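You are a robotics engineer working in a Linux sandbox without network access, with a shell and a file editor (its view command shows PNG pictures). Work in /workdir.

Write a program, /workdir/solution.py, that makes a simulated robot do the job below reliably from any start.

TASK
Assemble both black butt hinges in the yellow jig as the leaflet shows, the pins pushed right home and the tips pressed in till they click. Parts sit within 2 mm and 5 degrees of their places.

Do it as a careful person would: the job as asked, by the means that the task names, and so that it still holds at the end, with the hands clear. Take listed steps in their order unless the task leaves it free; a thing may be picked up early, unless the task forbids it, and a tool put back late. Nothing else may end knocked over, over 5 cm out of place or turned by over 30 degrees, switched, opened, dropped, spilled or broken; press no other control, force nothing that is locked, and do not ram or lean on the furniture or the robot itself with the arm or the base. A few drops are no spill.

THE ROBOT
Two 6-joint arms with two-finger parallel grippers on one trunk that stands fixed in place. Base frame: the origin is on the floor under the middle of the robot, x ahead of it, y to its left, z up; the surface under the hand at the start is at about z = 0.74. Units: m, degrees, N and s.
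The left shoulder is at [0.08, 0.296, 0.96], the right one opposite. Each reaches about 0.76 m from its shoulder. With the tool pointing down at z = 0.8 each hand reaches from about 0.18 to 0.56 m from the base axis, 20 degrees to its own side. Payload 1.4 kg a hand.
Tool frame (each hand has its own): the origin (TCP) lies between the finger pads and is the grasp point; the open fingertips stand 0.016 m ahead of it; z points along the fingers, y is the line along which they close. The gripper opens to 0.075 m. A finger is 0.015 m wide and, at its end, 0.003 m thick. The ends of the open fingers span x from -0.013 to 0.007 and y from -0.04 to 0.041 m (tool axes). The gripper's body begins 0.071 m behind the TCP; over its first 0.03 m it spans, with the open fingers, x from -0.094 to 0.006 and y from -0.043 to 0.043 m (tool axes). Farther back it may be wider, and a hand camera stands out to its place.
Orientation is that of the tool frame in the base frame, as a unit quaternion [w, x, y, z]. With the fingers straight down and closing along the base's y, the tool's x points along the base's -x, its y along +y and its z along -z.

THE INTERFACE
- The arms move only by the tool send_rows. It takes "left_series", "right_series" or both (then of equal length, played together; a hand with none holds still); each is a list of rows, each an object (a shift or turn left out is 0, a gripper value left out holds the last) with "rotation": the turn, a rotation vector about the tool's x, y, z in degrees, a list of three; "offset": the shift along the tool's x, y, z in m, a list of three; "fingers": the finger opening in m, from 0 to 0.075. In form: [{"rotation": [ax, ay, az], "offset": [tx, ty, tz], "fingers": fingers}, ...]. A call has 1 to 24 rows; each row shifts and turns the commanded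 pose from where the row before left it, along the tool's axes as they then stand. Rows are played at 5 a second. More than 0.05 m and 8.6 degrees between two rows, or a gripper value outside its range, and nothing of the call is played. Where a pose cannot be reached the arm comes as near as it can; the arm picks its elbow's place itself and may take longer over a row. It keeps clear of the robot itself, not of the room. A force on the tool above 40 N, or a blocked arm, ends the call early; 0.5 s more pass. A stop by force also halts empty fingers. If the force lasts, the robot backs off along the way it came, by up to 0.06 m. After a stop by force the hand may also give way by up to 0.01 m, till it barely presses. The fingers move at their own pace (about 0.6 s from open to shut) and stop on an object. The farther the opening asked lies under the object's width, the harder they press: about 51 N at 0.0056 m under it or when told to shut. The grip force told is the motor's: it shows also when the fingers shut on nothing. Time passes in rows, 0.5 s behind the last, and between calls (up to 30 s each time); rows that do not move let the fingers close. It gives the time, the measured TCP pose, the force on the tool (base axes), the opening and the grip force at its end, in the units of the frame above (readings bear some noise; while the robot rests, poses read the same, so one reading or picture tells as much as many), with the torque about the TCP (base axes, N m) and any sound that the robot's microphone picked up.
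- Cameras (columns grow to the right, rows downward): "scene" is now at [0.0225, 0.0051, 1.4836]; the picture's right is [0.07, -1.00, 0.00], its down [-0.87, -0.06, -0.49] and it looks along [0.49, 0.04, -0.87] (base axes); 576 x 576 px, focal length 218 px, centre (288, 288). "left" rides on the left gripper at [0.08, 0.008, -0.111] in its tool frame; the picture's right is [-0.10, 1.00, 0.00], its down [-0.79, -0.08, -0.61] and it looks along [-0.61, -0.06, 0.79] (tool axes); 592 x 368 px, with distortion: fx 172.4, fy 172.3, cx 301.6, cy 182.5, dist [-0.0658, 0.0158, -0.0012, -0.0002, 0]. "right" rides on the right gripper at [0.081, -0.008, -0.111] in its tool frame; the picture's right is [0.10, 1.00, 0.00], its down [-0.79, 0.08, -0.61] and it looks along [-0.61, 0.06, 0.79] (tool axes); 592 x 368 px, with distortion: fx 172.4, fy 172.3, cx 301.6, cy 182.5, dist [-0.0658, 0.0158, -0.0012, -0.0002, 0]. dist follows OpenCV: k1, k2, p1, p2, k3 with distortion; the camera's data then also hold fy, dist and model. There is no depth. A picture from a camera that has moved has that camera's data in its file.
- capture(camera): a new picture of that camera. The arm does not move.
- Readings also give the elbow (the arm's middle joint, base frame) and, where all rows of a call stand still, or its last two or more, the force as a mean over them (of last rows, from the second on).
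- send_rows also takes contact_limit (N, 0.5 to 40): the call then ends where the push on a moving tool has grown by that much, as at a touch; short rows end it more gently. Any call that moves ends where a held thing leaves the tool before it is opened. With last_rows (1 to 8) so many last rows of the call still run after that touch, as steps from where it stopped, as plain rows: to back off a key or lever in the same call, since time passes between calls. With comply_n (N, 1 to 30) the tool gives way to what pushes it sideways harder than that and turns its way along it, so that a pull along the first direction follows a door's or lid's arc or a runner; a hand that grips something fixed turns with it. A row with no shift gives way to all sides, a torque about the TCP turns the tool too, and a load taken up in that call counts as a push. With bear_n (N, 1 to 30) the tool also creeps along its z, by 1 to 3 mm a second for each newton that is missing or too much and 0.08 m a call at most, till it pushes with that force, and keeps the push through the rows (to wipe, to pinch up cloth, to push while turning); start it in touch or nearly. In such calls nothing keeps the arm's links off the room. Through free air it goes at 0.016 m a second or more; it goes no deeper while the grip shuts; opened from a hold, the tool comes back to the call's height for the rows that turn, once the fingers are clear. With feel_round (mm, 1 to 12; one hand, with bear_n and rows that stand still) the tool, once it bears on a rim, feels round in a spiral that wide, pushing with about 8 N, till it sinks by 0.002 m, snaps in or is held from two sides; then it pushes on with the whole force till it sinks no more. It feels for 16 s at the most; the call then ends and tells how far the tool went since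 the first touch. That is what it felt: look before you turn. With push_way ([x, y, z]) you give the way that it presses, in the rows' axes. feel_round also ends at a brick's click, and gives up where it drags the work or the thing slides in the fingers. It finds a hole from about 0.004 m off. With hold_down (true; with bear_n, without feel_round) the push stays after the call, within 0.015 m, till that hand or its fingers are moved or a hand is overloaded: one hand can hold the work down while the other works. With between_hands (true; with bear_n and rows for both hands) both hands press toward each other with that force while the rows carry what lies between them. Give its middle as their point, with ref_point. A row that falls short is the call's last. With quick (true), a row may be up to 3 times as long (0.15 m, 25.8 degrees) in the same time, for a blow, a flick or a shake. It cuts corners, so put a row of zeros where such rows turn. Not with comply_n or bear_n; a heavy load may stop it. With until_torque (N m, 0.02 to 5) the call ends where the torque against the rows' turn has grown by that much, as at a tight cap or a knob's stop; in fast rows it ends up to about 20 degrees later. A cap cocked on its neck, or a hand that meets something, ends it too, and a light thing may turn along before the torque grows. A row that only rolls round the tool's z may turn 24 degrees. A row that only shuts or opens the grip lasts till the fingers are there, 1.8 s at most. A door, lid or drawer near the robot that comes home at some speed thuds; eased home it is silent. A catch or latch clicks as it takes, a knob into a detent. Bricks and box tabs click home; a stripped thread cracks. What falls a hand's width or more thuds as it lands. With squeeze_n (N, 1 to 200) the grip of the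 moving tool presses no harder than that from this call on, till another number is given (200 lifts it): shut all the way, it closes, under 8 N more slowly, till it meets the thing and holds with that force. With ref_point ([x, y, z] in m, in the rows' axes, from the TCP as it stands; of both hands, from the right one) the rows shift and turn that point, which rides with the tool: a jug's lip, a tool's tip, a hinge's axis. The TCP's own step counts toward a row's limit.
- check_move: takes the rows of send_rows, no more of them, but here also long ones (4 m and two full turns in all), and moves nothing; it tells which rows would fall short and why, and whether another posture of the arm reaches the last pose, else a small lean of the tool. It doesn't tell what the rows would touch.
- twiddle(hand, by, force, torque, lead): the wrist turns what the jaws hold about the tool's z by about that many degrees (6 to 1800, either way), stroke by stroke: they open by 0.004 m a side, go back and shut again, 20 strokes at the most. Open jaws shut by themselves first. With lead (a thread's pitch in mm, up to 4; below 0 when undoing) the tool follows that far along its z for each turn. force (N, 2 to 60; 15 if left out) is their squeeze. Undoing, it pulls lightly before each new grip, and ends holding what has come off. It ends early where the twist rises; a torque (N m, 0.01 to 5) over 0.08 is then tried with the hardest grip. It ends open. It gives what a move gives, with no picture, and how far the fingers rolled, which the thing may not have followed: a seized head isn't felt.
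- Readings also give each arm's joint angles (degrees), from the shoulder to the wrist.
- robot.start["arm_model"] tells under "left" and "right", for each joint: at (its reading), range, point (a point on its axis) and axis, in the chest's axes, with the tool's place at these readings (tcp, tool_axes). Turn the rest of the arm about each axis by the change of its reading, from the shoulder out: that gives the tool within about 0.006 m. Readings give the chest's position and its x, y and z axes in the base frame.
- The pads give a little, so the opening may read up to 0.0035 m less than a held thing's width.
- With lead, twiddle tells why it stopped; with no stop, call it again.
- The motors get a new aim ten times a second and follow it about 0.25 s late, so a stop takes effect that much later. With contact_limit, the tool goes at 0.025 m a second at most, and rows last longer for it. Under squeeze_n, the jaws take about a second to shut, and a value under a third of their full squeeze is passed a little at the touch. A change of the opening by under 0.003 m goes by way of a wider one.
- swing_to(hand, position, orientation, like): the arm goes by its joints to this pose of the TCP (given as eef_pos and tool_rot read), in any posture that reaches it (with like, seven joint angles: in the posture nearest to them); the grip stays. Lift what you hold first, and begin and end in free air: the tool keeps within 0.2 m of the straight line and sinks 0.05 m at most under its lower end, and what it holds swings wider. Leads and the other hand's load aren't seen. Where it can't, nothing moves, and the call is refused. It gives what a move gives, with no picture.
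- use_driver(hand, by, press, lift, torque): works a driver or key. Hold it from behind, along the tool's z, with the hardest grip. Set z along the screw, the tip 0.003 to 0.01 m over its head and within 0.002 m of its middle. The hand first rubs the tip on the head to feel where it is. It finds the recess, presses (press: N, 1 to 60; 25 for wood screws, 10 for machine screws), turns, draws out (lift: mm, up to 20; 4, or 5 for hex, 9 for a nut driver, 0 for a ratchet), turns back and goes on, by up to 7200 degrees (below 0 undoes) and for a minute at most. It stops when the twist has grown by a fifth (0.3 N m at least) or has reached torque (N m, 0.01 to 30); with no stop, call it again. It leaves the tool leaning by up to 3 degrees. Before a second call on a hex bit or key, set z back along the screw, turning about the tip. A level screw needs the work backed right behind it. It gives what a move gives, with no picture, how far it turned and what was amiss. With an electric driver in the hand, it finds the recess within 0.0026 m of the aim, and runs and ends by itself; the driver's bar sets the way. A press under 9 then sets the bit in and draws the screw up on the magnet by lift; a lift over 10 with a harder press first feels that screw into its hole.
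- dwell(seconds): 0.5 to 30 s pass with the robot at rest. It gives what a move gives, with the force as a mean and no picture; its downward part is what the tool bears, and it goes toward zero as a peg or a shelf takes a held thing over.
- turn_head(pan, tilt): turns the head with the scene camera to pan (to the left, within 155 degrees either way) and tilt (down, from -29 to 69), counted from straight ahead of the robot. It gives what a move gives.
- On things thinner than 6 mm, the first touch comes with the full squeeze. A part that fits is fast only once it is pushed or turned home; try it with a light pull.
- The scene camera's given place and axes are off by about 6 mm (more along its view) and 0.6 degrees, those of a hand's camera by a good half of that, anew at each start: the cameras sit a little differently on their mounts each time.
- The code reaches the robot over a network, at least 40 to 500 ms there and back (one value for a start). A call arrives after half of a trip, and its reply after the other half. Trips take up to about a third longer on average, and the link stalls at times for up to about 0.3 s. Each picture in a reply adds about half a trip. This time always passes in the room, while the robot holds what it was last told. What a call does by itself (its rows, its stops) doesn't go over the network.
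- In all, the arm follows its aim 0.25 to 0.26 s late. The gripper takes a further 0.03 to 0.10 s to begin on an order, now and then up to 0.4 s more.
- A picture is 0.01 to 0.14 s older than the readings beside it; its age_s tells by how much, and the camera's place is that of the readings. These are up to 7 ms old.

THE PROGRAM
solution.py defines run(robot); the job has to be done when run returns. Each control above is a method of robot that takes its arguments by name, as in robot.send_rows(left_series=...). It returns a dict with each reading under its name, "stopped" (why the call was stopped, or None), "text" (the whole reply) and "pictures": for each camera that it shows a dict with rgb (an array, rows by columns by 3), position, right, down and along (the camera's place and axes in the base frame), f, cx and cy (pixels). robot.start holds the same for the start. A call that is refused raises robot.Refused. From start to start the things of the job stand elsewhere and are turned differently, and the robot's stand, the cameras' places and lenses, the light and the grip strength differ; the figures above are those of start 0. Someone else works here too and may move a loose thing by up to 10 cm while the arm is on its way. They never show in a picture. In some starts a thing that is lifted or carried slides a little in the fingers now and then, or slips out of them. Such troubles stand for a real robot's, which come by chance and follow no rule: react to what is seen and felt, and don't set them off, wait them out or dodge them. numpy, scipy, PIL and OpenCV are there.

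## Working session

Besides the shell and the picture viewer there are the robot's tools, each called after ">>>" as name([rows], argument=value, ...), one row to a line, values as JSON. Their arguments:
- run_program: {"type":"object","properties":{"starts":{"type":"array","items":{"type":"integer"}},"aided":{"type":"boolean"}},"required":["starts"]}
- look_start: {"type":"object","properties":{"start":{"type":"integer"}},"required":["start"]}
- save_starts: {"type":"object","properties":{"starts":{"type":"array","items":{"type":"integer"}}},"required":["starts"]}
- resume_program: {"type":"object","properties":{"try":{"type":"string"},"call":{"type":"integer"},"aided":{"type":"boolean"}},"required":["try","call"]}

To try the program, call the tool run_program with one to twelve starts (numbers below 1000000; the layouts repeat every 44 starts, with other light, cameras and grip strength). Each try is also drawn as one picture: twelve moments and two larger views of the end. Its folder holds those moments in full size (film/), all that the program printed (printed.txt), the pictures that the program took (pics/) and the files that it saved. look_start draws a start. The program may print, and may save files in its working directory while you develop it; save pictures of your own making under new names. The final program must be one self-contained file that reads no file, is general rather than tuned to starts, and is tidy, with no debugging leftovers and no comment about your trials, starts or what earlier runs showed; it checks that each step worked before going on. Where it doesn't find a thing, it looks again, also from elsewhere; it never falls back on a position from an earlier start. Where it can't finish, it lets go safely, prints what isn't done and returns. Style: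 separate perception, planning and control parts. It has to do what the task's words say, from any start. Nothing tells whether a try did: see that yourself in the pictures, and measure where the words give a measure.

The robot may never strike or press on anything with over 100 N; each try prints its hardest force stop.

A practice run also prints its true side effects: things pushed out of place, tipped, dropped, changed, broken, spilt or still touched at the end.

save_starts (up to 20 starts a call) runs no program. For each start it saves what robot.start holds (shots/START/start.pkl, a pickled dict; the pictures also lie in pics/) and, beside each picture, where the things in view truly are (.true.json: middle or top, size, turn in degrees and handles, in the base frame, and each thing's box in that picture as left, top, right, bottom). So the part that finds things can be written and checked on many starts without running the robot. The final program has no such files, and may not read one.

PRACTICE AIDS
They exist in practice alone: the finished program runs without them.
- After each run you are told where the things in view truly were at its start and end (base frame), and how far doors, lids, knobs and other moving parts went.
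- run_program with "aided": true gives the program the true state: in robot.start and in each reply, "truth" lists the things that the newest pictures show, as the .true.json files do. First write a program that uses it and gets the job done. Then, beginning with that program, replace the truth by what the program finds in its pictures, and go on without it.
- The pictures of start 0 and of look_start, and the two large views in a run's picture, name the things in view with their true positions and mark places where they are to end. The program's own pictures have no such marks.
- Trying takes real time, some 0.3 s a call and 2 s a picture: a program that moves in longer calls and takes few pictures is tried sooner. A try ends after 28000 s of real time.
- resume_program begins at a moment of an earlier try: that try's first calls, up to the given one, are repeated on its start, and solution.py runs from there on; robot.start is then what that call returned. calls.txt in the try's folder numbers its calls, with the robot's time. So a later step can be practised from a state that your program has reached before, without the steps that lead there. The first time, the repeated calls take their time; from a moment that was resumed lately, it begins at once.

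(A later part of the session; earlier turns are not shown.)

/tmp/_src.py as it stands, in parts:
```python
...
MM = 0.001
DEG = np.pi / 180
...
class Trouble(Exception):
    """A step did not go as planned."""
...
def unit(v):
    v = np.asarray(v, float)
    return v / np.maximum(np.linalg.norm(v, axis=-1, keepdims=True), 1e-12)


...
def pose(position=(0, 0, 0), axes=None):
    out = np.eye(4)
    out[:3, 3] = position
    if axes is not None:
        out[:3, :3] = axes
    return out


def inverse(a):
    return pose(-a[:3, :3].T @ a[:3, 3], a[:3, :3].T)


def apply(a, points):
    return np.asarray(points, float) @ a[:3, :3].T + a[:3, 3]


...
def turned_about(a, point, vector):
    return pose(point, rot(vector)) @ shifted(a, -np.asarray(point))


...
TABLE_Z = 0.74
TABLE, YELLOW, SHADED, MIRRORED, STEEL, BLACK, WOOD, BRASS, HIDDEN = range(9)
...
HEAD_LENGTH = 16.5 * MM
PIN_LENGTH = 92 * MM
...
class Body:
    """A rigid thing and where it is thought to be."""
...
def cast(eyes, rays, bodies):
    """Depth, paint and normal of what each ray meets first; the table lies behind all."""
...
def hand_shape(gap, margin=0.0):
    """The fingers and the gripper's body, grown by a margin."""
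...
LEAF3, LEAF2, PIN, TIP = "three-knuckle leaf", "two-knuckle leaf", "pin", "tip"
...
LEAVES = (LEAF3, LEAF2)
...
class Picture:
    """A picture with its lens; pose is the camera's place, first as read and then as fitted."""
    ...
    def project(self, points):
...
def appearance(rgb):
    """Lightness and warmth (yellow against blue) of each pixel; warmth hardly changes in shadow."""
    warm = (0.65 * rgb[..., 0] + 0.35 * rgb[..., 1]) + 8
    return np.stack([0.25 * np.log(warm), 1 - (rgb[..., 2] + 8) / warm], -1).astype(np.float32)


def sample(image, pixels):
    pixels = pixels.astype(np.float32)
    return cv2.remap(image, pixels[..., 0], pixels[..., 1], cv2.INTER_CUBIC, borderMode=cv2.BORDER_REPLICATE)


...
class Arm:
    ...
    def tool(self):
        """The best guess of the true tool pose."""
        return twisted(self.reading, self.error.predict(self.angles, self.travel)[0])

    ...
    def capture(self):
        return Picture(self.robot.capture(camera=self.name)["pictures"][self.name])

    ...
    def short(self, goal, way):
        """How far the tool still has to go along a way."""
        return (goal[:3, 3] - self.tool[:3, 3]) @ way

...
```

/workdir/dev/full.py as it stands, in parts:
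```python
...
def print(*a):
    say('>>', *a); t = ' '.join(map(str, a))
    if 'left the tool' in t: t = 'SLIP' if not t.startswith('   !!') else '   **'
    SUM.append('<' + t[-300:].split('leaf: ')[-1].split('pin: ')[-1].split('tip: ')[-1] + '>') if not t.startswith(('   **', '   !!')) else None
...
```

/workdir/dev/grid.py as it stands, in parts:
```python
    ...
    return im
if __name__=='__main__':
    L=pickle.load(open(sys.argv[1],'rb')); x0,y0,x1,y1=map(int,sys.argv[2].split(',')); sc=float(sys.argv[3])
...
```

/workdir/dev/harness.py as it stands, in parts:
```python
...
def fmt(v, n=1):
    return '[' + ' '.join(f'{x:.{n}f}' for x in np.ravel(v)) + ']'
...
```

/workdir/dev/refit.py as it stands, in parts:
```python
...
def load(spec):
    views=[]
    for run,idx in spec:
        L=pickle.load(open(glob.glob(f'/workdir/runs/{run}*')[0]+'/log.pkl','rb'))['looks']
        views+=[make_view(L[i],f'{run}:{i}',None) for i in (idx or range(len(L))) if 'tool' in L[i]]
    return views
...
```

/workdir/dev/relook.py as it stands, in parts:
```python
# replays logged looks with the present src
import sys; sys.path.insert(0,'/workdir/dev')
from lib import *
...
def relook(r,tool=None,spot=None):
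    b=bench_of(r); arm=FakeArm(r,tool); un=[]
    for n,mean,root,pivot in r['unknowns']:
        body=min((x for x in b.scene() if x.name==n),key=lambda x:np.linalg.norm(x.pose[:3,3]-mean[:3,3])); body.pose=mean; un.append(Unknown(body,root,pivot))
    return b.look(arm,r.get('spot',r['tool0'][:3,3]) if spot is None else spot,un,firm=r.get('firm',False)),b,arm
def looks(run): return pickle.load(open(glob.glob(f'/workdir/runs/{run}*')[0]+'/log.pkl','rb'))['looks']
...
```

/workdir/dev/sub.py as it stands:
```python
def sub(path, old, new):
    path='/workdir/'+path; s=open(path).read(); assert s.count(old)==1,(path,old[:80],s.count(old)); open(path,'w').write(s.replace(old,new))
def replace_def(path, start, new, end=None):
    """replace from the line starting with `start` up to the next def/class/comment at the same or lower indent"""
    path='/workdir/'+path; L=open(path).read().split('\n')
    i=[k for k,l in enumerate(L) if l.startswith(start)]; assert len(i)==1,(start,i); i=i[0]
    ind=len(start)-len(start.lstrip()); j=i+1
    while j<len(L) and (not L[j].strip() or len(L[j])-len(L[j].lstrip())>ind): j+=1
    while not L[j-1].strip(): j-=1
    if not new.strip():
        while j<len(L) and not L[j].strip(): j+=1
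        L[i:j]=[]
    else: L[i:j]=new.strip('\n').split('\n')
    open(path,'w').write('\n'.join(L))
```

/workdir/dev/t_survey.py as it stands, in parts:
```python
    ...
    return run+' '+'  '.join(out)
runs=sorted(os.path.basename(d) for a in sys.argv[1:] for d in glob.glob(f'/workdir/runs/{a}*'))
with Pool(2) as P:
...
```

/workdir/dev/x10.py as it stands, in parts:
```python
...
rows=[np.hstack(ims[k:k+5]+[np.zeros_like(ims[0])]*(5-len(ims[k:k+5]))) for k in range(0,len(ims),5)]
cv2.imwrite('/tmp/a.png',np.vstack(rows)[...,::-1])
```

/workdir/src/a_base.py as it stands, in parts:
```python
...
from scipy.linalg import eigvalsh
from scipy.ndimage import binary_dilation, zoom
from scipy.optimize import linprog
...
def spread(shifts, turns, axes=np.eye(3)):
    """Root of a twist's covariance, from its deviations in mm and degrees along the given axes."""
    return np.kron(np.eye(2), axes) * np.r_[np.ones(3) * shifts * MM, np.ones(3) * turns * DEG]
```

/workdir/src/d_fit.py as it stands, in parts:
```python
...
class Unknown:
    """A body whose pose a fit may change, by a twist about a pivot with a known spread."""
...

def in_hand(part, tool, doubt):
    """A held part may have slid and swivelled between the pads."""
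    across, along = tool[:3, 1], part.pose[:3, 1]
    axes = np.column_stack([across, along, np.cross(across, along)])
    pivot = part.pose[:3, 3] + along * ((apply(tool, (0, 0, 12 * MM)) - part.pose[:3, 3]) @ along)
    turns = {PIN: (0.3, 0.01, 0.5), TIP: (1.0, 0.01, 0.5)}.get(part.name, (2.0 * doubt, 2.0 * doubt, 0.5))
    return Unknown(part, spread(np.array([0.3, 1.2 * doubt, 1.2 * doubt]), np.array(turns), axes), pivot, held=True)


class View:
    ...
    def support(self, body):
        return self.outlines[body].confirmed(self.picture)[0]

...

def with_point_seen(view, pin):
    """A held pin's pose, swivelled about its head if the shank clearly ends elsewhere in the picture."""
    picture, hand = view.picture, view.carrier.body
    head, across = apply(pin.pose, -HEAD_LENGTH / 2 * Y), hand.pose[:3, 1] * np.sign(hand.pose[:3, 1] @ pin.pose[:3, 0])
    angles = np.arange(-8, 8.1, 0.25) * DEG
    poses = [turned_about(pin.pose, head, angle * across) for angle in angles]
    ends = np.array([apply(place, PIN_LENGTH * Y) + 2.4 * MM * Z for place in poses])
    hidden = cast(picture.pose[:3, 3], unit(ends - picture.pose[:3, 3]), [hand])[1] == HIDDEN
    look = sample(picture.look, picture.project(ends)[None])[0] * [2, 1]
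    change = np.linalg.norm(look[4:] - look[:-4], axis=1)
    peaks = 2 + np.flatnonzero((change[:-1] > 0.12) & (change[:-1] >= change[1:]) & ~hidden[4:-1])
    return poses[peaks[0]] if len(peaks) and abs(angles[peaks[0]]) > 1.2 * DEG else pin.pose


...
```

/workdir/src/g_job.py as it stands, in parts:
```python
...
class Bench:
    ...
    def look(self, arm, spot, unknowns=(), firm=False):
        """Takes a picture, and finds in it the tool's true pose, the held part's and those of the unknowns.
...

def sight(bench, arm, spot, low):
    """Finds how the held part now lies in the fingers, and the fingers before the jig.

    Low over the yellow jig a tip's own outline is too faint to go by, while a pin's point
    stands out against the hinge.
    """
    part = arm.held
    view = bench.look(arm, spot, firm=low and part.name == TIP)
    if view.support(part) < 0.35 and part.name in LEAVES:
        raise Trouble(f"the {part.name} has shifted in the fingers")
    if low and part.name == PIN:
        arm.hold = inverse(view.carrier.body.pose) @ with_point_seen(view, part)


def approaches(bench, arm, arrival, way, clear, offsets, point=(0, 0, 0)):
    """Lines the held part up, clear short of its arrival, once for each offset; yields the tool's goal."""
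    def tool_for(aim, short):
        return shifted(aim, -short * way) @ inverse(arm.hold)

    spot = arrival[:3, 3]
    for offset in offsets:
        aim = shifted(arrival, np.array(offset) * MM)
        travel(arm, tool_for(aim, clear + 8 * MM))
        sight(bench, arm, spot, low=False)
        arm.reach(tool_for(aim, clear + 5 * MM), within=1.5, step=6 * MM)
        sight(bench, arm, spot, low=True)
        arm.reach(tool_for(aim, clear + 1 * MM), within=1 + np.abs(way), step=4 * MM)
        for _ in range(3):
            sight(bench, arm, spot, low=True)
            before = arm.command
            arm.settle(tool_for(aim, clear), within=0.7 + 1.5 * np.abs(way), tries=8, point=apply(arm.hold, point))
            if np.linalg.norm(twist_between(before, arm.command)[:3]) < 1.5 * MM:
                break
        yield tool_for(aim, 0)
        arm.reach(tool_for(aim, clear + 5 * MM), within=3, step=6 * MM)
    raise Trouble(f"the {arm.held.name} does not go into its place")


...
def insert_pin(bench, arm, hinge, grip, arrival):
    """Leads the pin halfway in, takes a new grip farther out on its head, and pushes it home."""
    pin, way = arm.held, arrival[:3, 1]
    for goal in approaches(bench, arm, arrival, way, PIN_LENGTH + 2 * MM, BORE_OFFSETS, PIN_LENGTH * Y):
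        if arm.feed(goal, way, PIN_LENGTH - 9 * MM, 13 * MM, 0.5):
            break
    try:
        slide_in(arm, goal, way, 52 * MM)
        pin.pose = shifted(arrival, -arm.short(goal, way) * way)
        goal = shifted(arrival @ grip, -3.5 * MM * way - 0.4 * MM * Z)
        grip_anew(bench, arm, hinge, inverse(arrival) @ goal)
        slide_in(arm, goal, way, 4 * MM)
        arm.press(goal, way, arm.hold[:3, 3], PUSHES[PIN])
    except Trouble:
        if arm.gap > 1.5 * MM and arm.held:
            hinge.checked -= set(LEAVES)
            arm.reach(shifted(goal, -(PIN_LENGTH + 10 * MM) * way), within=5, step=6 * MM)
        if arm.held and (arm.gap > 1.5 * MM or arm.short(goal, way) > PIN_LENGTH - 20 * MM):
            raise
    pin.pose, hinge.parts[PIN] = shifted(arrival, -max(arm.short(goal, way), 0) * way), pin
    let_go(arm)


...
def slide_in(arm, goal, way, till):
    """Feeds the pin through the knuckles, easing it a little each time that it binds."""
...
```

```bash
cd /workdir && cat > dev/t_hold.py <<'E'
# true and believed change of the hold since the pick, for pins or tips
import sys; sys.path.insert(0,'/workdir/dev')
from relook import *
name={'pin':PIN,'tip':TIP,'3':LEAF3,'2':LEAF2}[sys.argv[1]]
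OWN={LEAF3: (19.6, 0, 0), LEAF2: (-14.6, 0, 0), PIN: (0, 37.75, 0), TIP: (0, 5, 0)}
def carries(run):
    L=looks(run); out=[]
    for i,r in enumerate(L):
        if not r['held'] or r['held'][0]!=name or 'tool' not in r or not r.get('truth'): continue
        if r['where']=='take': out.append([])
        if out: out[-1].append((i,r))
    return out
def truth(r,place):
    jig=r['scene0'][0][1]; tj=np.r_[np.round((jig[:2,3]-(0.45,0.03))/0.05)*0.05+(0.45,0.03),TABLE_Z]
    mine=apply(inverse(jig)@place,np.array(OWN[name])*MM)+tj
    t=min([t for t in r['truth'] if name in t['name']],key=lambda t:np.linalg.norm(t['centre']-mine),default=None)
    if t is None: return None
    return (np.array(t['centre'])-mine)*1000, (t['tilt']-90)-np.degrees(np.arcsin(place[2,1]))
if __name__=='__main__':
  for run in sorted(os.path.basename(d) for a in sys.argv[2:] for d in glob.glob(f'/workdir/runs/{a}*')):
    for c in carries(run):
        h0=c[0][1]['held'][1]; s=f'{run[:3]}_{run[9:]} L{c[0][0]}:'
        for i,r in c[1:7]:
            e=truth(r,r['tool']@h0)
            if e is not None: s+=f' ({e[0][1]:.0f} {e[0][2]:.0f} {e[1]:.0f})'
        print(s.replace('-0 ','0 ').replace('-0)','0)'))
E
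python3 dev/t_hold.py pin 025 027 028
```

```text
025_104 L22: (0 1 0) (0 0 1) (0 1 1) (0 1 2) (0 0 1)
025_104 L62: (-1 1 1) (0 0 1) (-1 0 1) (-1 -1 1)
025_110 L32: (1 0 1) (-2 1 0) (-1 1 1) (-1 1 1) (-1 1 1) (0 0 1)
025_110 L80:
025_110 L85: (-4 2 0) (-5 3 0) (-4 2 0)
025_17 L41: (-1 -2 2) (2 -2 1) (2 -1 1) (1 -1 0) (2 -1 1) (1 -1 0)
025_17 L100: (-2 1 0) (-1 0 1) (-1 0 0) (-1 -1 1)
025_37 L25: (0 0 0) (1 0 1) (1 0 1) (1 0 0) (1 0 0) (1 0 0)
025_37 L74: (0 0 1) (2 -1 0) (1 0 1)
025_39 L31: (0 1 0) (1 0 -1) (0 1 -1) (0 1 0) (0 1 0) (0 0 0)
025_39 L88: (1 2 -1) (0 1 0) (0 2 0)
025_9 L27: (1 0 1) (-4 2 -2) (0 0 0) (0 0 0) (1 -1 1) (-3 1 0)
025_9 L50: (0 1 0) (0 0 0) (0 1 -1) (0 1 -1)
025_9 L94: (0 0 1) (0 0 1) (0 0 1) (0 0 1)
027_200 L25: (0 1 1) (0 0 1) (0 0 1)
027_200 L62: (0 -1 1) (-1 0 0) (0 -1 0)
027_201 L27: (0 -1 1) (1 -1 0) (1 0 0) (1 -1 0)
027_201 L68:
027_201 L74: (-2 1 -1) (-2 0 -1) (-3 1 0) (-3 1 0) (-3 1 0)
027_202 L27: (1 0 1) (2 -1 1) (1 0 1) (2 0 1)
027_202 L66: (1 -1 0) (1 0 1) (1 0 0)
027_203 L22: (0 0 1) (-1 -1 1) (0 0 1)
027_203 L61: (1 -1 1) (1 -1 0) (1 0 0)
027_204 L24: (0 0 0) (1 0 0) (1 0 0) (1 0 0)
027_204 L65: (1 0 0) (2 -1 1) (1 -1 1)
027_205 L23: (2 1 1) (2 0 0) (2 0 0) (2 -1 0) (2 0 1)
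027_205 L64: (1 0 1) (1 0 0) (1 0 0) (1 0 1)
027_206 L22:
027_206 L40: (-3 1 0) (-3 0 0) (-4 1 0)
027_206 L80: (-2 1 0) (-2 1 0) (-2 0 0)
027_207 L24: (1 0 1) (2 -1 1) (1 -1 1) (2 -1 1)
027_207 L64: (-1 0 1) (-1 0 0) (0 -1 0) (-1 0 0) (0 -1 1)
027_208 L23: (2 0 0) (2 -2 0) (1 -1 0)
027_208 L63: (1 -1 1) (2 -2 1) (1 -1 1) (1 -1 1)
027_209 L28: (0 -1 1) (1 -1 0) (2 0 1) (1 0 1)
027_209 L67: (0 0 0) (0 0 0) (0 0 0)
027_210 L22: (1 0 0) (1 0 0) (1 0 0) (1 0 0)
027_210 L67: (0 0 0) (0 0 0) (1 0 0)
027_211 L24: (2 1 1) (0 0 1) (1 0 1) (1 -1 1)
027_211 L63: (1 0 1) (0 1 1) (1 1 0) (0 1 1)
028_312 L23: (1 0 0) (-3 1 1) (-2 1 0)
028_312 L61: (0 0 1) (0 0 1) (-1 0 1)
028_313 L24: (0 0 0) (0 -1 1) (1 -1 1)
028_313 L66: (0 0 0) (-1 0 0) (-1 1 0) (0 0 0)
028_314 L22: (1 0 0) (1 0 0) (3 -1 0) (2 0 0) (2 0 1)
028_314 L64: (-2 0 0) (-1 0 0) (-1 -1 0) (0 -1 0)
028_315 L25: (0 1 0) (2 -1 1) (1 0 0) (1 -1 1) (2 -1 0) (1 1 3)
028_316 L22: (1 0 0) (1 -1 0) (2 -1 0) (1 -1 0)
028_316 L61: (2 0 0) (2 1 1) (2 0 1) (2 0 1)
028_317 L24: (-1 0 1) (-2 1 1) (1 0 0)
028_317 L65: (0 0 1) (0 0 1) (0 1 1)
028_318 L24: (1 0 0) (2 -1 1) (1 -1 1)
028_318 L64: (-1 1 0) (-1 1 1) (-1 1 0) (-1 1 0)
028_319 L24: (0 -1 0) (0 -1 0) (0 -1 1) (0 -1 1) (0 -1 1) (0 -1 1)
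028_319 L67: (-1 -1 2) (0 0 1) (0 0 1) (0 0 1)
028_320 L25: (0 1 0) (0 0 1) (1 0 1) (1 0 1)
028_320 L65: (0 0 1) (-1 1 0) (-1 1 1)
028_321 L24: (1 -1 1) (1 -1 1) (2 -1 1) (2 -2 1)
028_321 L65: (0 -1 0) (1 0 0) (1 0 0)
028_322 L23: (0 1 0) (0 0 0) (0 0 0) (0 0 0)
028_322 L64: (2 0 0) (1 0 1) (1 0 1) (1 0 0)
028_323 L22: (2 2 2) (2 1 2) (2 1 2) (2 1 3) (2 1 2) (3 1 2)
028_323 L40: (-1 0 0) (-1 0 0) (-1 0 0) (0 0 0) (0 1 0) (-1 0 0)
028_323 L101: (1 0 0) (1 0 0) (2 0 0)
```

```bash
cd /workdir && cat > dev/t_hold2.py <<'E'
import sys; sys.path.insert(0,'/workdir/dev')
from t_hold import *
F,B=[],[]
for run in sorted(os.path.basename(d) for a in sys.argv[2:] for d in glob.glob(f'/workdir/runs/{a}*')):
    for c in carries(run):
        h0=c[0][1]['held'][1]; s=''; bad=False
        for i,r in c[:6]:
            e=truth(r,r['tool']@h0); b=truth(r,[x for x in r['fitted'] if x[0]==name][-1][1])
            if e is None: continue
            s+=f' L{i} F{fmt(e[0],0)} B{fmt(b[0],0)}'
            if r['where']=='approaches': F.append(e[0]); B.append(b[0])
            bad|=r['where']=='approaches' and max(np.abs(e[0]).max(),np.abs(b[0]).max())>3.2 or np.abs(e[0]).max()>5
        if bad: print(run[:3],run[9:],s.replace('-0 ','0 ').replace('-0]','0]'))
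for n,v in (('frozen',F),('believed',B)): print(n,len(v),'median',fmt(np.median(v,0)),'sd',fmt(np.std(v,0)),'p90',fmt(np.percentile(np.abs(v-np.median(v,0)),90,axis=0)))
E
for k in pin tip 3 2; do echo == $k; python3 dev/t_hold2.py $k 020 025 027 028; done
```

```text
== pin
020 0  L63 F[-2 0 -34] B[-2 0 -34]
020 39  L108 F[-2 1 0] B[-1 1 0] L109 F[0 0 0] B[0 1 1] L110 F[-1 0 1] B[-1 0 3] L111 F[-1 -1 1] B[-1 -1 4] L112 F[-1 -1 1] B[-1 -1 4] L113 F[0 0 1] B[0 1 4]
025 110  L80 F[-3 0 -32] B[-3 0 -32]
025 110  L85 F[-2 0 0] B[-2 0 0] L86 F[-1 -4 2] B[-1 -3 2] L87 F[-3 -5 3] B[-3 -5 -1] L88 F[-4 -4 2] B[-3 -3 1]
025 39  L31 F[-1 1 1] B[-2 1 1] L32 F[-1 0 1] B[-1 0 1] L33 F[0 1 0] B[0 1 3] L34 F[0 0 1] B[0 0 4] L35 F[0 0 1] B[-1 0 4] L36 F[-1 0 1] B[-1 0 4]
025 9  L27 F[0 2 0] B[1 2 0] L28 F[1 1 0] B[1 0 0] L29 F[-2 -4 2] B[-2 -3 2] L30 F[-1 0 0] B[0 1 -1] L31 F[-1 0 0] B[-1 1 0] L32 F[1 1 -1] B[2 -1 -1]
027 201  L27 F[-1 8 1] B[-2 8 1] L28 F[0 0 -1] B[0 0 -1] L29 F[0 1 -1] B[-1 1 -1] L30 F[1 1 0] B[1 0 0] L31 F[1 1 -1] B[1 1 0]
027 201  L68 F[-3 8 0] B[-2 8 0]
027 201  L74 F[-3 5 2] B[-3 5 1] L75 F[0 -2 1] B[0 -2 1] L76 F[-1 -2 0] B[0 -2 0] L77 F[0 -3 1] B[0 -3 0] L78 F[0 -3 1] B[1 -3 1] L79 F[-1 -3 1] B[0 -3 0]
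027 206  L22 F[0 5 0] B[-1 4 0]
027 206  L40 F[-2 3 -1] B[-1 3 -1] L41 F[0 -3 1] B[0 -3 1] L42 F[-1 -3 0] B[0 -2 0] L43 F[-1 -4 1] B[0 -3 1]
027 206  L80 F[-1 5 0] B[-1 5 0] L81 F[1 -2 1] B[1 -2 0] L82 F[1 -2 1] B[1 -2 0] L83 F[0 -2 0] B[0 -2 0]
028 312  L23 F[0 2 1] B[0 2 1] L24 F[0 1 0] B[0 4 1] L25 F[0 -3 1] B[0 -1 0] L26 F[1 -2 1] B[0 0 -1]
028 313  L24 F[2 7 1] B[2 7 1] L25 F[-1 0 0] B[0 0 0] L26 F[0 0 -1] B[0 -1 -1] L27 F[-1 1 -1] B[0 0 -2]
028 313  L66 F[2 7 0] B[2 6 0] L67 F[1 0 0] B[1 -1 0] L68 F[0 -1 0] B[1 -1 -1] L69 F[0 -1 1] B[1 -1 0] L70 F[0 0 0] B[1 0 -1]
028 314  L22 F[-2 6 1] B[-2 5 0] L23 F[-2 1 0] B[-1 2 0] L24 F[0 1 0] B[0 1 -2] L25 F[-2 3 -1] B[-2 2 -3] L26 F[-1 2 0] B[-1 2 -1] L27 F[0 2 0] B[0 2 -1]
028 315  L25 F[2 -1 1] B[2 -2 1] L26 F[1 0 1] B[0 -1 1] L27 F[0 2 -1] B[0 2 -2] L28 F[2 1 0] B[2 2 -1] L29 F[0 1 -1] B[1 3 -3] L30 F[0 2 -1] B[1 4 -3]
028 316  L22 F[-1 1 1] B[-1 1 0] L23 F[0 1 0] B[0 5 3] L24 F[0 1 -1] B[0 1 -1] L25 F[-1 2 -1] B[-1 2 -2] L26 F[-1 1 -1] B[-1 1 -2]
028 316  L61 F[-2 3 1] B[-2 3 1] L62 F[1 2 0] B[1 4 4] L63 F[0 2 1] B[0 1 -1] L64 F[0 2 0] B[0 1 -1] L65 F[0 2 0] B[0 1 -1]
028 318  L24 F[0 5 0] B[0 5 -1] L25 F[0 1 0] B[0 1 0] L26 F[0 2 -1] B[0 1 0] L27 F[0 1 -1] B[0 0 0]
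028 318  L64 F[1 5 -1] B[1 5 -1] L65 F[0 -1 1] B[0 -1 1] L66 F[1 -1 1] B[1 -1 1] L67 F[-1 -1 1] B[-1 -1 1] L68 F[0 -1 1] B[1 -2 1]
028 323  L22 F[2 2 3] B[2 1 2] L23 F[-1 2 2] B[-1 1 1] L24 F[0 2 1] B[0 0 2] L25 F[0 2 1] B[0 -1 0] L26 F[-1 2 1] B[0 -3 2] L27 F[0 2 1] B[0 -6 5]
frozen 248 median [-0.1 0.4 -0.0] sd [0.8 1.3 0.8] p90 [1.2 1.9 1.2]
believed 248 median [0.0 -0.0 -0.4] sd [0.8 1.4 1.3] p90 [1.2 2.2 1.7]
== tip
025 9  L105 F[1 -1 2] B[1 0 1] L106 F[0 2 2] B[0 3 1] L107 F[0 2 2] B[1 3 1] L108 F[0 2 2] B[0 3 1]
027 204  L75 F[-4 5 1] B[-4 6 1] L76 F[0 1 1] B[0 1 1] L77 F[0 1 1] B[0 1 1] L78 F[0 1 1] B[0 2 1] L79 F[0 1 1] B[0 2 1]
028 313  L34 F[1 -6 1] B[1 -6 1] L35 F[-1 0 0] B[-1 1 0] L36 F[-1 0 0] B[-1 1 0] L37 F[0 0 0] B[-1 0 0] L38 F[-1 0 0] B[-1 0 0] L39 F[0 0 0] B[0 1 0]
028 313  L77 F[1 -5 1] B[1 -4 2] L78 F[-1 0 0] B[0 2 0] L79 F[1 0 0] B[1 1 1] L80 F[1 0 0] B[1 1 1]
frozen 227 median [-0.2 -0.1 -0.3] sd [0.4 0.8 0.6] p90 [0.6 1.3 0.9]
believed 227 median [-0.1 0.2 -0.4] sd [0.4 0.8 0.6] p90 [0.6 1.2 1.0]
== 3
025 110  L5 F[-3 4 -33] B[-3 -4 -27]
025 39  L10 F[1 1 -3] B[-1 1 0] L11 F[1 1 -3] B[0 1 0] L12 F[1 1 -3] B[0 1 0] L13 F[1 1 -3] B[0 1 1] L14 F[0 1 -3] B[-1 1 1]
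027 201  L47 F[1 -5 -1] B[1 -4 0] L48 F[1 -1 -3] B[0 0 -1] L49 F[1 0 -3] B[0 1 0] L50 F[2 -1 -3] B[1 0 0] L51 F[1 -1 -3] B[0 0 0] L52 F[2 0 -4] B[0 0 0]
028 323  L70 F[-8 0 -31] B[-9 -8 -29]
frozen 236 median [0.0 0.4 -0.1] sd [0.4 0.6 0.7] p90 [0.7 1.0 0.9]
believed 236 median [-0.1 0.6 0.2] sd [0.4 0.4 0.4] p90 [0.6 0.7 0.6]
== 2
020 0  L15 F[1 7 1] B[1 7 0] L16 F[-1 0 0] B[-1 0 -1] L17 F[0 0 0] B[0 -1 0] L18 F[-1 0 0] B[-1 0 0]
020 0  L52 F[5 6 0] B[5 6 -1] L53 F[0 0 1] B[0 0 0] L54 F[0 0 0] B[0 0 -1] L55 F[0 0 1] B[-1 0 -1] L56 F[0 0 1] B[-1 0 -1] L57 F[0 0 0] B[0 0 -1]
020 39  L25 F[-1 -5 -3] B[-1 -4 -2] L26 F[-1 -6 -4] B[-1 -3 -2] L27 F[-1 -6 -4] B[-1 -3 -2] L28 F[0 -6 -3] B[-1 -2 -1] L29 F[0 -5 -3] B[-1 -1 -1] L30 F[-1 -5 -3] B[-1 -1 0]
020 39  L96 F[0 -5 -3] B[-1 -2 -1] L97 F[0 -5 -2] B[-1 -2 -1] L98 F[0 -4 -2] B[0 -1 0] L99 F[0 -4 -2] B[0 -1 0] L100 F[0 -5 -2] B[0 -1 0] L101 F[0 -5 -2] B[0 -1 0]
027 207  L15 F[2 5 0] B[2 4 0] L16 F[0 2 0] B[0 0 0] L17 F[0 1 0] B[0 -1 0] L18 F[0 2 -1] B[-1 0 -1]
027 209  L13 F[2 -1 -33] B[2 -1 -33]
frozen 246 median [-0.3 0.2 -0.4] sd [0.4 1.3 0.8] p90 [0.6 1.5 1.1]
believed 246 median [-0.4 -0.2 -0.6] sd [0.4 0.7 0.7] p90 [0.6 1.1 1.0]
```

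```bash
cd /workdir && cat > dev/t_point2.py <<'E'
import sys; sys.path.insert(0,'/workdir/dev'); sys.argv=[sys.argv[0],'pin']+sys.argv[1:]
from t_hold import *
data=[]
for run in sorted(os.path.basename(d) for a in sys.argv[2:] for d in glob.glob(f'/workdir/runs/{a}*')):
    for c in carries(run):
        h0=c[0][1]['held'][1]
        for i,r in c[1:]:
            if r['where']!='approaches': continue
            P=r['tool']@h0
            e=truth(r,P)
            if e is None: continue
            data.append(dict(run=run,i=i,r={k:v for k,v in r.items()},h0=h0,e=e,high=P[2,3]>TABLE_Z+0.045,first=c[0][0]))
pickle.dump(data,open('/tmp/pins.pkl','wb')); print(len(data))
E
python3 dev/t_point2.py 020 025 027 028
cat > dev/t_point3.py <<'E'
import sys; sys.path.insert(0,'/workdir/dev')
from relook import *
data=[d for d in pickle.load(open('/tmp/pins.pkl','rb')) if not d['high']]
angles=np.arange(-16,12.1,0.25)*DEG
def strip(d):
    r=d['r']; p=Picture(r['shot']); p.pose=r['tool']@r['mount']; P=r['tool']@d['h0']; hand=r['tool']
    head=apply(P,-HEAD_LENGTH/2*Y); across=hand[:3,1]*np.sign(hand[:3,1]@P[:3,0])
    ends=np.array([apply(turned_about(P,head,a*across),PIN_LENGTH*Y) for a in angles])
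    pts=ends[:,None]+np.arange(-8,8.1,0.5)[:,None]*MM*across
    return sample(p.rgb,p.project(pts))
seen=set(); ims=[]
for d in data:
    k=(d['run'],d['first'])
    if k in seen and not ('315' in d['run'] or d['run'].endswith('start9')): continue
    seen.add(k); s=strip(d); im=np.clip(s*1.1,0,255).astype(np.uint8)[::-1].copy()
    zt=d['e'][0][2]+54*d['e'][1]*DEG; row=int(round(len(angles)-1-np.interp(zt/100,angles,np.arange(len(angles)))))
    im=cv2.resize(im,None,fx=1.6,fy=2); im[max(2*row,0):2*row+1,:8]=(255,0,0); cv2.putText(im,d['run'][9:],(0,10),0,0.35,(0,255,0),1); cv2.putText(im,str(d['i']),(0,22),0,0.35,(0,255,0),1); ims.append(im)
n=28; ims+= [ims[0]*0]*(-len(ims)%n)
cv2.imwrite('/tmp/a.png',np.vstack([np.hstack(ims[k:k+n]) for k in range(0,len(ims),n)])[...,::-1]); print(len(ims))
E
python3 dev/t_point3.py
```

```text
311
84
```

View /tmp/a.png

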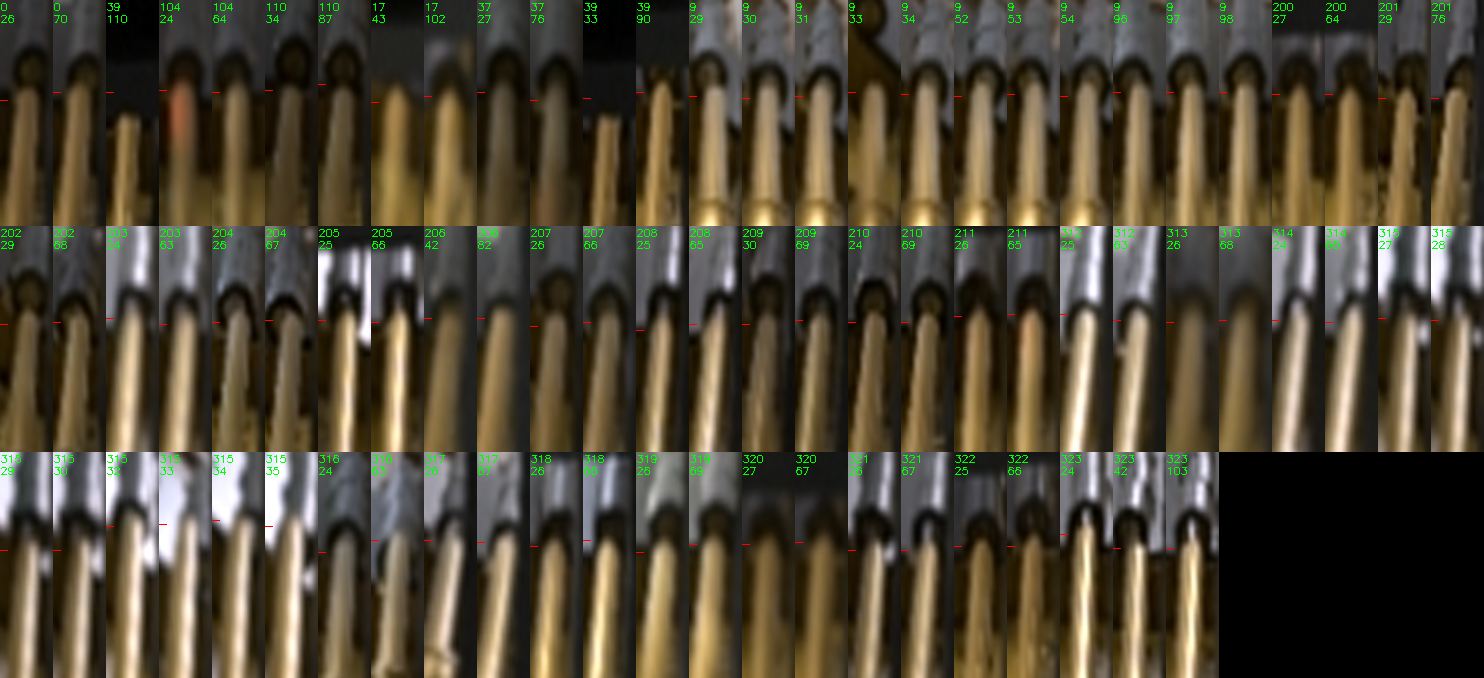

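```bash
cd /workdir && cat > dev/t_point4.py <<'E'
import sys; sys.path.insert(0,'/workdir/dev')
from relook import *
from scipy.ndimage import gaussian_filter1d
data=[d for d in pickle.load(open('/tmp/pins.pkl','rb')) if not d['high']]
angles=np.arange(-8,12.1,0.25)*DEG; lat=np.arange(-4,4.1,0.5)
S=[]
for d in data:
    r=d['r']; p=Picture(r['shot']); p.pose=r['tool']@r['mount']; P=r['tool']@d['h0']; hand=r['tool']
    head=apply(P,-HEAD_LENGTH/2*Y); across=hand[:3,1]*np.sign(hand[:3,1]@P[:3,0])
    ends=np.array([apply(turned_about(P,head,a*across),PIN_LENGTH*Y) for a in angles])
    s=sample(p.rgb,p.project(ends[:,None]+lat[:,None]*MM*across))
    hid=cast(p.pose[:3,3],unit(ends-p.pose[:3,3]),[Body('h',hand_shape(r['gap'],1.0)[4:],hand)])[1]==HIDDEN
    # truth, as seen across the ray
    ray=unit(ends[32]-p.pose[:3,3]); n=np.cross(across,ray); n*=np.sign(n[2]); up=unit(ends[33]-ends[31])
    e=d['e']; err=np.array(e[0])+54*e[1]*DEG*up/up[2]
    S.append((d['run'][9:]+':'+str(d['i']),s,hid,(err@n)/(up@n)/100/DEG,(err[2])/up[2]/100/DEG))
pickle.dump(S,open('/tmp/strips.pkl','wb'))
A=angles/DEG
def ev(name,f):
    for sh in (0,-1,1):
        out=np.array([f(s,hid,sh) for _,s,hid,t,_ in S]); t=np.array([x[3] for x in S]); ok=np.isfinite(out); e=out-t; m=np.median(e[ok])
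        print(name,sh,f'n {ok.sum()} bias {m:.2f} sd {np.std(e[ok]):.2f} mad {1.48*np.median(np.abs(e[ok]-m)):.2f}',[(S[i][0],round(e[i]-m,1)) for i in np.flatnonzero(ok&(np.abs(e-m)>1.5))][:8])
def mk(w,half,sig,rel):
    def f(s,hid,sh):
        v=(s@w)[:,np.abs(lat-sh)<=half].mean(1)
        sl=-gaussian_filter1d(v,sig,order=1,mode='nearest')
        k=np.argmax(sl)
        if hid[min(k+2,len(hid)-1)]: return np.nan
        q=np.maximum(sl-0.5*sl[k],0)*(np.abs(A-A[k])<2)
        return q@A/q.sum()
    return f
print('frozen sd',np.std([x[3] for x in S]),np.mean([x[3] for x in S]),np.std([x[4] for x in S]))
for w in ((1,0,-1),(1,0,-0.85),(1,0,-0.7)):
    for half,sig in ((2,3),(1.5,4)): ev(f'{w} {half} {sig}',mk(np.array(w),half,sig,0))
E
python3 dev/t_point4.py
```

```text
frozen sd 0.6488304215252877 0.39049304440711463 0.7088969709733589
(1, 0, -1) 2 3 0 n 205 bias 1.05 sd 1.37 mad 0.70 [('0:26', np.float64(4.2)), ('110:34', np.float64(5.4)), ('110:36', np.float64(2.3)), ('110:41', np.float64(3.9)), ('110:87', np.float64(4.4)), ('37:27', np.float64(3.7)), ('37:28', np.float64(2.9)), ('37:29', np.float64(2.1))]
(1, 0, -1) 2 3 -1 n 206 bias 1.04 sd 1.41 mad 0.81 [('110:34', np.float64(5.4)), ('110:36', np.float64(2.1)), ('110:39', np.float64(5.7)), ('110:41', np.float64(3.9)), ('110:87', np.float64(4.4)), ('37:27', np.float64(3.7)), ('37:28', np.float64(2.7)), ('37:29', np.float64(2.1))]
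(1, 0, -1) 2 3 1 n 205 bias 1.07 sd 1.39 mad 0.75 [('0:26', np.float64(4.3)), ('110:34', np.float64(5.5)), ('110:36', np.float64(2.3)), ('110:40', np.float64(1.6)), ('110:87', np.float64(4.4)), ('37:27', np.float64(3.7)), ('37:28', np.float64(2.9)), ('37:29', np.float64(2.2))]
(1, 0, -1) 1.5 4 0 n 205 bias 1.07 sd 1.30 mad 0.67 [('0:26', np.float64(4.1)), ('110:34', np.float64(5.4)), ('110:41', np.float64(3.8)), ('110:87', np.float64(4.5)), ('37:27', np.float64(3.6)), ('37:28', np.float64(2.7)), ('37:29', np.float64(2.2)), ('37:34', np.float64(2.4))]
(1, 0, -1) 1.5 4 -1 n 206 bias 1.04 sd 1.34 mad 0.78 [('110:34', np.float64(5.4)), ('110:36', np.float64(1.8)), ('110:39', np.float64(5.7)), ('110:41', np.float64(3.9)), ('110:87', np.float64(4.5)), ('37:27', np.float64(3.6)), ('37:28', np.float64(2.5)), ('37:29', np.float64(2.2))]
(1, 0, -1) 1.5 4 1 n 205 bias 1.14 sd 1.31 mad 0.77 [('0:26', np.float64(4.2)), ('110:34', np.float64(5.4)), ('110:36', np.float64(1.8)), ('110:87', np.float64(4.4)), ('37:27', np.float64(3.6)), ('37:28', np.float64(2.8)), ('37:29', np.float64(2.2)), ('37:34', np.float64(2.4))]
(1, 0, -0.85) 2 3 0 n 207 bias 0.92 sd 0.56 mad 0.45 [('37:27', np.float64(3.0)), ('313:68', np.float64(1.7)), ('316:25', np.float64(2.1))]
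(1, 0, -0.85) 2 3 -1 n 207 bias 0.85 sd 0.66 mad 0.51 [('110:41', np.float64(3.6)), ('9:33', np.float64(4.4)), ('202:30', np.float64(1.6)), ('316:25', np.float64(2.2))]
(1, 0, -0.85) 2 3 1 n 205 bias 0.93 sd 0.76 mad 0.49 [('37:27', np.float64(3.1)), ('37:28', np.float64(1.8)), ('37:29', np.float64(1.6)), ('37:76', np.float64(1.7)), ('202:29', np.float64(4.6)), ('207:26', np.float64(4.6)), ('210:69', np.float64(1.9)), ('313:68', np.float64(1.9))]
(1, 0, -0.85) 1.5 4 0 n 205 bias 0.97 sd 0.52 mad 0.49 [('313:68', np.float64(1.5)), ('316:25', np.float64(1.9))]
(1, 0, -0.85) 1.5 4 -1 n 207 bias 0.86 sd 0.53 mad 0.49 [('316:25', np.float64(1.9))]
(1, 0, -0.85) 1.5 4 1 n 205 bias 0.94 sd 0.74 mad 0.50 [('37:27', np.float64(2.9)), ('37:28', np.float64(1.7)), ('37:29', np.float64(1.6)), ('37:76', np.float64(1.6)), ('202:29', np.float64(4.6)), ('207:26', np.float64(4.6)), ('210:69', np.float64(1.6)), ('313:68', np.float64(1.9))]
(1, 0, -0.7) 2 3 0 n 207 bias 0.90 sd 0.43 mad 0.43 []
(1, 0, -0.7) 2 3 -1 n 207 bias 0.79 sd 0.44 mad 0.48 []
(1, 0, -0.7) 2 3 1 n 207 bias 0.90 sd 0.48 mad 0.46 [('316:25', np.float64(1.7))]
(1, 0, -0.7) 1.5 4 0 n 207 bias 0.95 sd 0.44 mad 0.47 []
(1, 0, -0.7) 1.5 4 -1 n 208 bias 0.79 sd 0.45 mad 0.51 []
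(1, 0, -0.7) 1.5 4 1 n 206 bias 0.92 sd 0.47 mad 0.46 []
```

```bash
cd /workdir && python3 - <<'E'
import sys; sys.path.insert(0,'dev')
from sub import *
replace_def('src/d_fit.py','def with_point_seen(','''def colours_along(picture, points, across):
    """The colours of a narrow strip around each point."""
    return sample(picture.rgb, picture.project(points[:, None] + np.linspace(-2, 2, 9)[:, None] * MM * across))


def with_point_seen(view, pin):
    """A held pin's pose, swivelled about its head till its point lies where the brass ends in the picture."""
    picture, hand = view.picture, view.carrier.body
    head, across = apply(pin.pose, -HEAD_LENGTH / 2 * Y), hand.pose[:3, 1] * np.sign(hand.pose[:3, 1] @ pin.pose[:3, 0])
    poses = [turned_about(pin.pose, head, angle * across) for angle in np.arange(-8, 12.1, 0.25) * DEG]
    rims = np.array([apply(place, PIN_LENGTH * Y) + 1.5 * MM * place[:3, 2] for place in poses])
    brass = colours_along(picture, rims, across).mean(axis=1) @ (1, 0, -0.72)
    end = np.argmin(gaussian_filter1d(brass, 3, order=1, mode="nearest"))
    hidden = cast(picture.pose[:3, 3], unit(rims - picture.pose[:3, 3]), [Body("hand", hand.shape[4:], hand.pose)])[1] == HIDDEN
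    return pin.pose if hidden[:end + 3].any() else poses[end]


def shank_shows(picture, pin, start, across):
    """Whether the pin's shank is to be seen from so far behind its shoulder on."""
    points = apply(pin, np.linspace(start, PIN_LENGTH - 3 * MM, 20)[:, None] * Y)
    return np.median(appearance(colours_along(picture, points, across))[..., 1].mean(axis=1))
''')
sub('src/a_base.py','from scipy.ndimage import binary_dilation, zoom','from scipy.ndimage import binary_dilation, gaussian_filter1d, zoom')
replace_def('src/d_fit.py','def in_hand(','''def in_hand(part, tool, doubt):
    """A held part may have slid and swivelled between the pads; a head's slide along its axis is not to be seen."""
    across, along = tool[:3, 1], part.pose[:3, 1]
    axes = np.column_stack([across, along, np.cross(across, along)])
    pivot = part.pose[:3, 3] + along * ((apply(tool, (0, 0, 12 * MM)) - part.pose[:3, 3]) @ along)
    shifts = (0.3, 1.2 * doubt if part.name in LEAVES else 0.1, 1.2 * doubt)
    turns = {PIN: (0.3, 0.01, 0.5), TIP: (1.0, 0.01, 0.5)}.get(part.name, (2.0 * doubt, 2.0 * doubt, 0.5))
    return Unknown(part, spread(np.array(shifts), np.array(turns), axes), pivot, held=True)
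''')
E
cat > dev/t_point5.py <<'E'
import sys; sys.path.insert(0,'/workdir/dev'); sys.argv=[sys.argv[0],'pin']
from t_hold import *
from multiprocessing import Pool
data=pickle.load(open('/tmp/pins.pkl','rb'))
def one(d):
    r=dict(d['r']); r['held']=(PIN,d['h0'])
    view,b,arm=relook(r); P=arm.held.pose if view.support(arm.held)>0.4 else view.carrier.body.pose@d['h0']; arm.held.pose=P
    Q=with_point_seen(view,arm.held)
    def pt(P):
        e=truth(r,P); return np.r_[e[0][0],e[0][1],e[0][2]+54*e[1]*DEG,e[0][2]-46*e[1]*DEG]
    return d['run'][9:]+':'+str(d['i']),d['high'],pt(view.carrier.body.pose@d['h0']),pt(P),pt(Q),pt([x for x in r['fitted'] if x[0]==PIN][-1][1]),Q is P,shank_shows(view.picture,Q,0.066,view.carrier.body.pose[:3,1]),view.support(arm.held)
with Pool(2) as p: R=p.map(one,[d for d in data if not d['high']])
pickle.dump(R,open('/tmp/R.pkl','wb'))
for k,n in ((2,'frozen'),(3,'slide'),(4,'point'),(5,'old')):
    v=np.array([r[k] for r in R]); print(n,'mean',fmt(v.mean(0),2),'sd',fmt(v.std(0),2),'max',fmt(np.abs(v).max(0)),[f'{r[0]} {r[k][2]:.1f}' for r in R if abs(r[k][2])>2][:12])
print('hidden',[r[0] for r in R if r[6]]); print('warm',fmt(np.percentile([r[7] for r in R],[0,1,5,50]),2),[r[0] for r in R if r[7]<0.2]); print('sup',fmt(np.percentile([r[8] for r in R],[0,5,50]),2))
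w=[]
for d in sorted(glob.glob('runs/02[578]*')):
    for i,r in enumerate(looks(os.path.basename(d))):
        if r['where']=='grip_anew' and 'tool' in r:
            p=Picture(r['shot']); p.pose=r['tool']@r['mount']; w.append((round(float(shank_shows(p,[x for x in r['fitted'] if x[0]==PIN][-1][1],0.066,r['tool'][:3,1])),2),d[14:]+':'+str(i)))
print(sorted(w)[-8:],len(w),np.median([x[0] for x in w]))
E
time python3 dev/t_point5.py
```

```text
frozen mean [-0.05 0.19 0.61 -0.50] sd [0.69 1.35 1.11 0.92] max [3.6 4.7 6.1 2.8] ['104:26 2.1', '110:87 2.4', '211:67 2.4', '315:32 4.9', '315:33 5.2', '315:34 6.1', '315:35 4.8', '323:24 3.1', '323:25 3.0', '323:26 3.6', '323:27 3.0', '323:29 3.4']
slide mean [0.06 0.18 0.06 -1.03] sd [0.70 1.34 1.24 1.10] max [3.3 4.7 5.6 3.3] ['39:111 2.7', '39:112 3.0', '39:114 2.6', '39:115 2.6', '39:117 2.2', '39:118 2.5', '110:87 2.0', '17:103 2.1', '208:25 -2.2', '314:25 -2.8', '315:32 4.4', '315:33 4.7']
point mean [0.08 0.18 0.01 -1.03] sd [0.73 1.34 0.97 1.10] max [3.3 4.7 3.0 3.3] ['39:111 2.7', '39:112 3.0', '39:114 2.6', '39:115 2.6', '39:117 2.2', '39:118 2.5', '110:87 2.5', '17:103 2.1', '37:29 -2.2', '9:52 -2.7', '315:34 2.4', '318:67 2.0']
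old mean [-0.06 -0.48 0.41 -0.37] sd [0.79 1.81 2.43 1.70] max [3.4 9.5 10.5 7.6] ['0:74 -4.8', '39:110 5.6', '39:111 6.9', '39:112 7.3', '39:114 6.3', '39:115 6.9', '39:117 5.8', '39:118 6.3', '110:34 -3.3', '110:39 -5.1', '110:41 -2.5', '110:87 -4.3']
hidden ['39:110', '39:111', '39:112', '39:114', '39:115', '39:117', '39:118', '17:50', '39:33', '39:34', '39:36', '39:37', '39:39', '39:40', '39:42', '39:43', '39:45', '39:46', '39:47', '39:49', '39:50', '39:51']
warm [0.16 0.17 0.21 0.33] ['312:25', '314:24', '314:26', '314:27', '315:33', '316:24', '316:63', '317:26', '317:27']
sup [0.46 0.52 0.65]
[(-0.0, '319:34'), (-0.0, '319:72'), (0.01, '110:89'), (0.01, '206:44'), (0.01, '206:84'), (0.01, '210:27'), (0.01, '9:55'), (0.02, '202:32')] 60 -0.05
real	1m39.028s
user	3m0.770s
sys	0m1.830s
```

```bash
cd /workdir && python3 - <<'E'
import sys; sys.path.insert(0,'dev')
from sub import *
replace_def('src/d_fit.py','def shank_shows(','''def shank_shows(picture, pin, start):
    """Whether a held pin's shank is to be seen from so far behind its shoulder on; poses are in the tool frame."""
    points = apply(pin, np.linspace(start, PIN_LENGTH - 3 * MM, 20)[:, None] * Y)
    return np.median(appearance(colours_along(picture, points, Y))[..., 1].mean(axis=1)) > 0.09
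''')
sub('src/d_fit.py','''    """A held part may have slid and swivelled between the pads; a head's slide along its axis is not to be seen."""''','''    """A held part may have slid and swivelled between the pads.

    A pin or tip seldom slides, and the camera, which looks along it, could not tell a slide along its axis.
    """''')
sub('src/d_fit.py','''    shifts = (0.3, 1.2 * doubt if part.name in LEAVES else 0.1, 1.2 * doubt)
''','''    shifts = (0.3, 1.2 * doubt, 1.2 * doubt) if part.name in LEAVES else (0.3, 0.1, 1.2 * doubt - 1)
''')
replace_def('src/g_job.py','def sight(','''def sight(bench, arm, spot, low):
    """Finds how the held part now lies in the fingers, and the fingers before the jig.

    Low over the yellow jig the outline of a pin or tip is too faint to go by, while a pin's
    point stands out against the hinge.
    """
    part = arm.held
    view = bench.look(arm, spot, firm=low and part.name not in LEAVES)
    if view.support(part) < 0.35 and part.name in LEAVES:
        raise Trouble(f"the {part.name} has shifted in the fingers")
    if low and part.name == PIN:
        arm.hold = inverse(view.carrier.body.pose) @ with_point_seen(view, part)
''')
sub('src/g_job.py','''        slide_in(arm, goal, way, 52 * MM)
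''','''        slide_in(arm, goal, way, 52 * MM)
        picture = arm.capture()
        picture.pose = arm.mount
        if shank_shows(picture, arm.hold, arm.short(goal, way) + 14 * MM):
            raise Trouble("the pin has gone past the bore")
''')
E
cat > dev/t_point5.py <<'E'
import sys; sys.path.insert(0,'/workdir/dev')
from t_hold import *
from multiprocessing import Pool
def one(run):
    out=[]
    for c in carries(run):
        h=h0=c[0][1]['held'][1]
        for i,r in c:
            if r['where'] not in ('take','approaches'): break
            r=dict(r); low=r['where']=='approaches' and (r['tool']@h0)[2,3]<TABLE_Z+0.045
            r['held']=(name,h); r['firm']=low
            view,b,arm=relook(r); tool=view.carrier.body.pose
            if low and name==PIN: arm.hold=inverse(tool)@with_point_seen(view,arm.held)
            h=arm.hold
            def pt(P):
                e=truth(r,P); return np.r_[e[0][0],e[0][1],e[0][2]+(54 if name==PIN else 0)*e[1]*DEG,e[0][2]-46*e[1]*DEG]
            if low and truth(r,tool@h): out.append((run[9:]+':'+str(i),pt(tool@h0),pt(tool@h),pt([x for x in r['fitted'] if x[0]==name][-1][1])))
    return out
with Pool(2) as p: R=sum(p.map(one,sorted(os.path.basename(d) for a in sys.argv[2:] for d in glob.glob(f'/workdir/runs/{a}*'))),[])
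for k,n in ((1,'frozen'),(2,'new'),(3,'old')):
    v=np.array([r[k] for r in R]); print(n,len(v),'mean',fmt(v.mean(0),2),'sd',fmt(v.std(0),2),'max',fmt(np.abs(v).max(0)),[f'{r[0]} {r[k][2]:.1f}' for r in R if abs(r[k][2])>2][:12])
E
python3 dev/t_point5.py pin 020 025 027 028; python3 dev/t_point5.py tip 025 027 028
```

```text
frozen 229 mean [-0.05 0.20 0.61 -0.50] sd [0.69 1.36 1.11 0.94] max [3.7 4.9 6.0 2.9] ['104:26 2.1', '110:87 2.6', '211:67 2.4', '315:32 4.9', '315:33 5.1', '315:34 6.0', '315:35 4.9', '323:24 3.1', '323:25 3.0', '323:26 3.6', '323:27 3.0', '323:29 3.4']
new 229 mean [0.05 0.19 -0.05 -0.63] sd [0.72 1.36 0.93 1.29] max [3.4 4.9 3.0 4.9] ['39:112 2.2', '110:87 2.4', '37:29 -2.1', '9:52 -3.0', '315:34 2.3']
old 229 mean [-0.06 -0.48 0.41 -0.37] sd [0.79 1.81 2.43 1.70] max [3.4 9.5 10.5 7.6] ['0:74 -4.8', '39:110 5.6', '39:111 6.9', '39:112 7.3', '39:114 6.3', '39:115 6.9', '39:117 5.8', '39:118 6.3', '110:34 -3.3', '110:39 -5.1', '110:41 -2.5', '110:87 -4.3']
frozen 170 mean [-0.15 -0.18 -0.27 -0.95] sd [0.37 0.76 0.59 0.86] max [1.4 2.4 1.9 3.5] []
new 170 mean [-0.10 -0.16 -0.46 -1.11] sd [0.34 0.76 0.54 0.83] max [0.8 2.4 2.1 4.1] ['314:77 -2.1']
old 170 mean [-0.12 0.18 -0.36 -0.85] sd [0.35 0.78 0.58 0.79] max [0.8 3.4 1.8 3.4] []
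```

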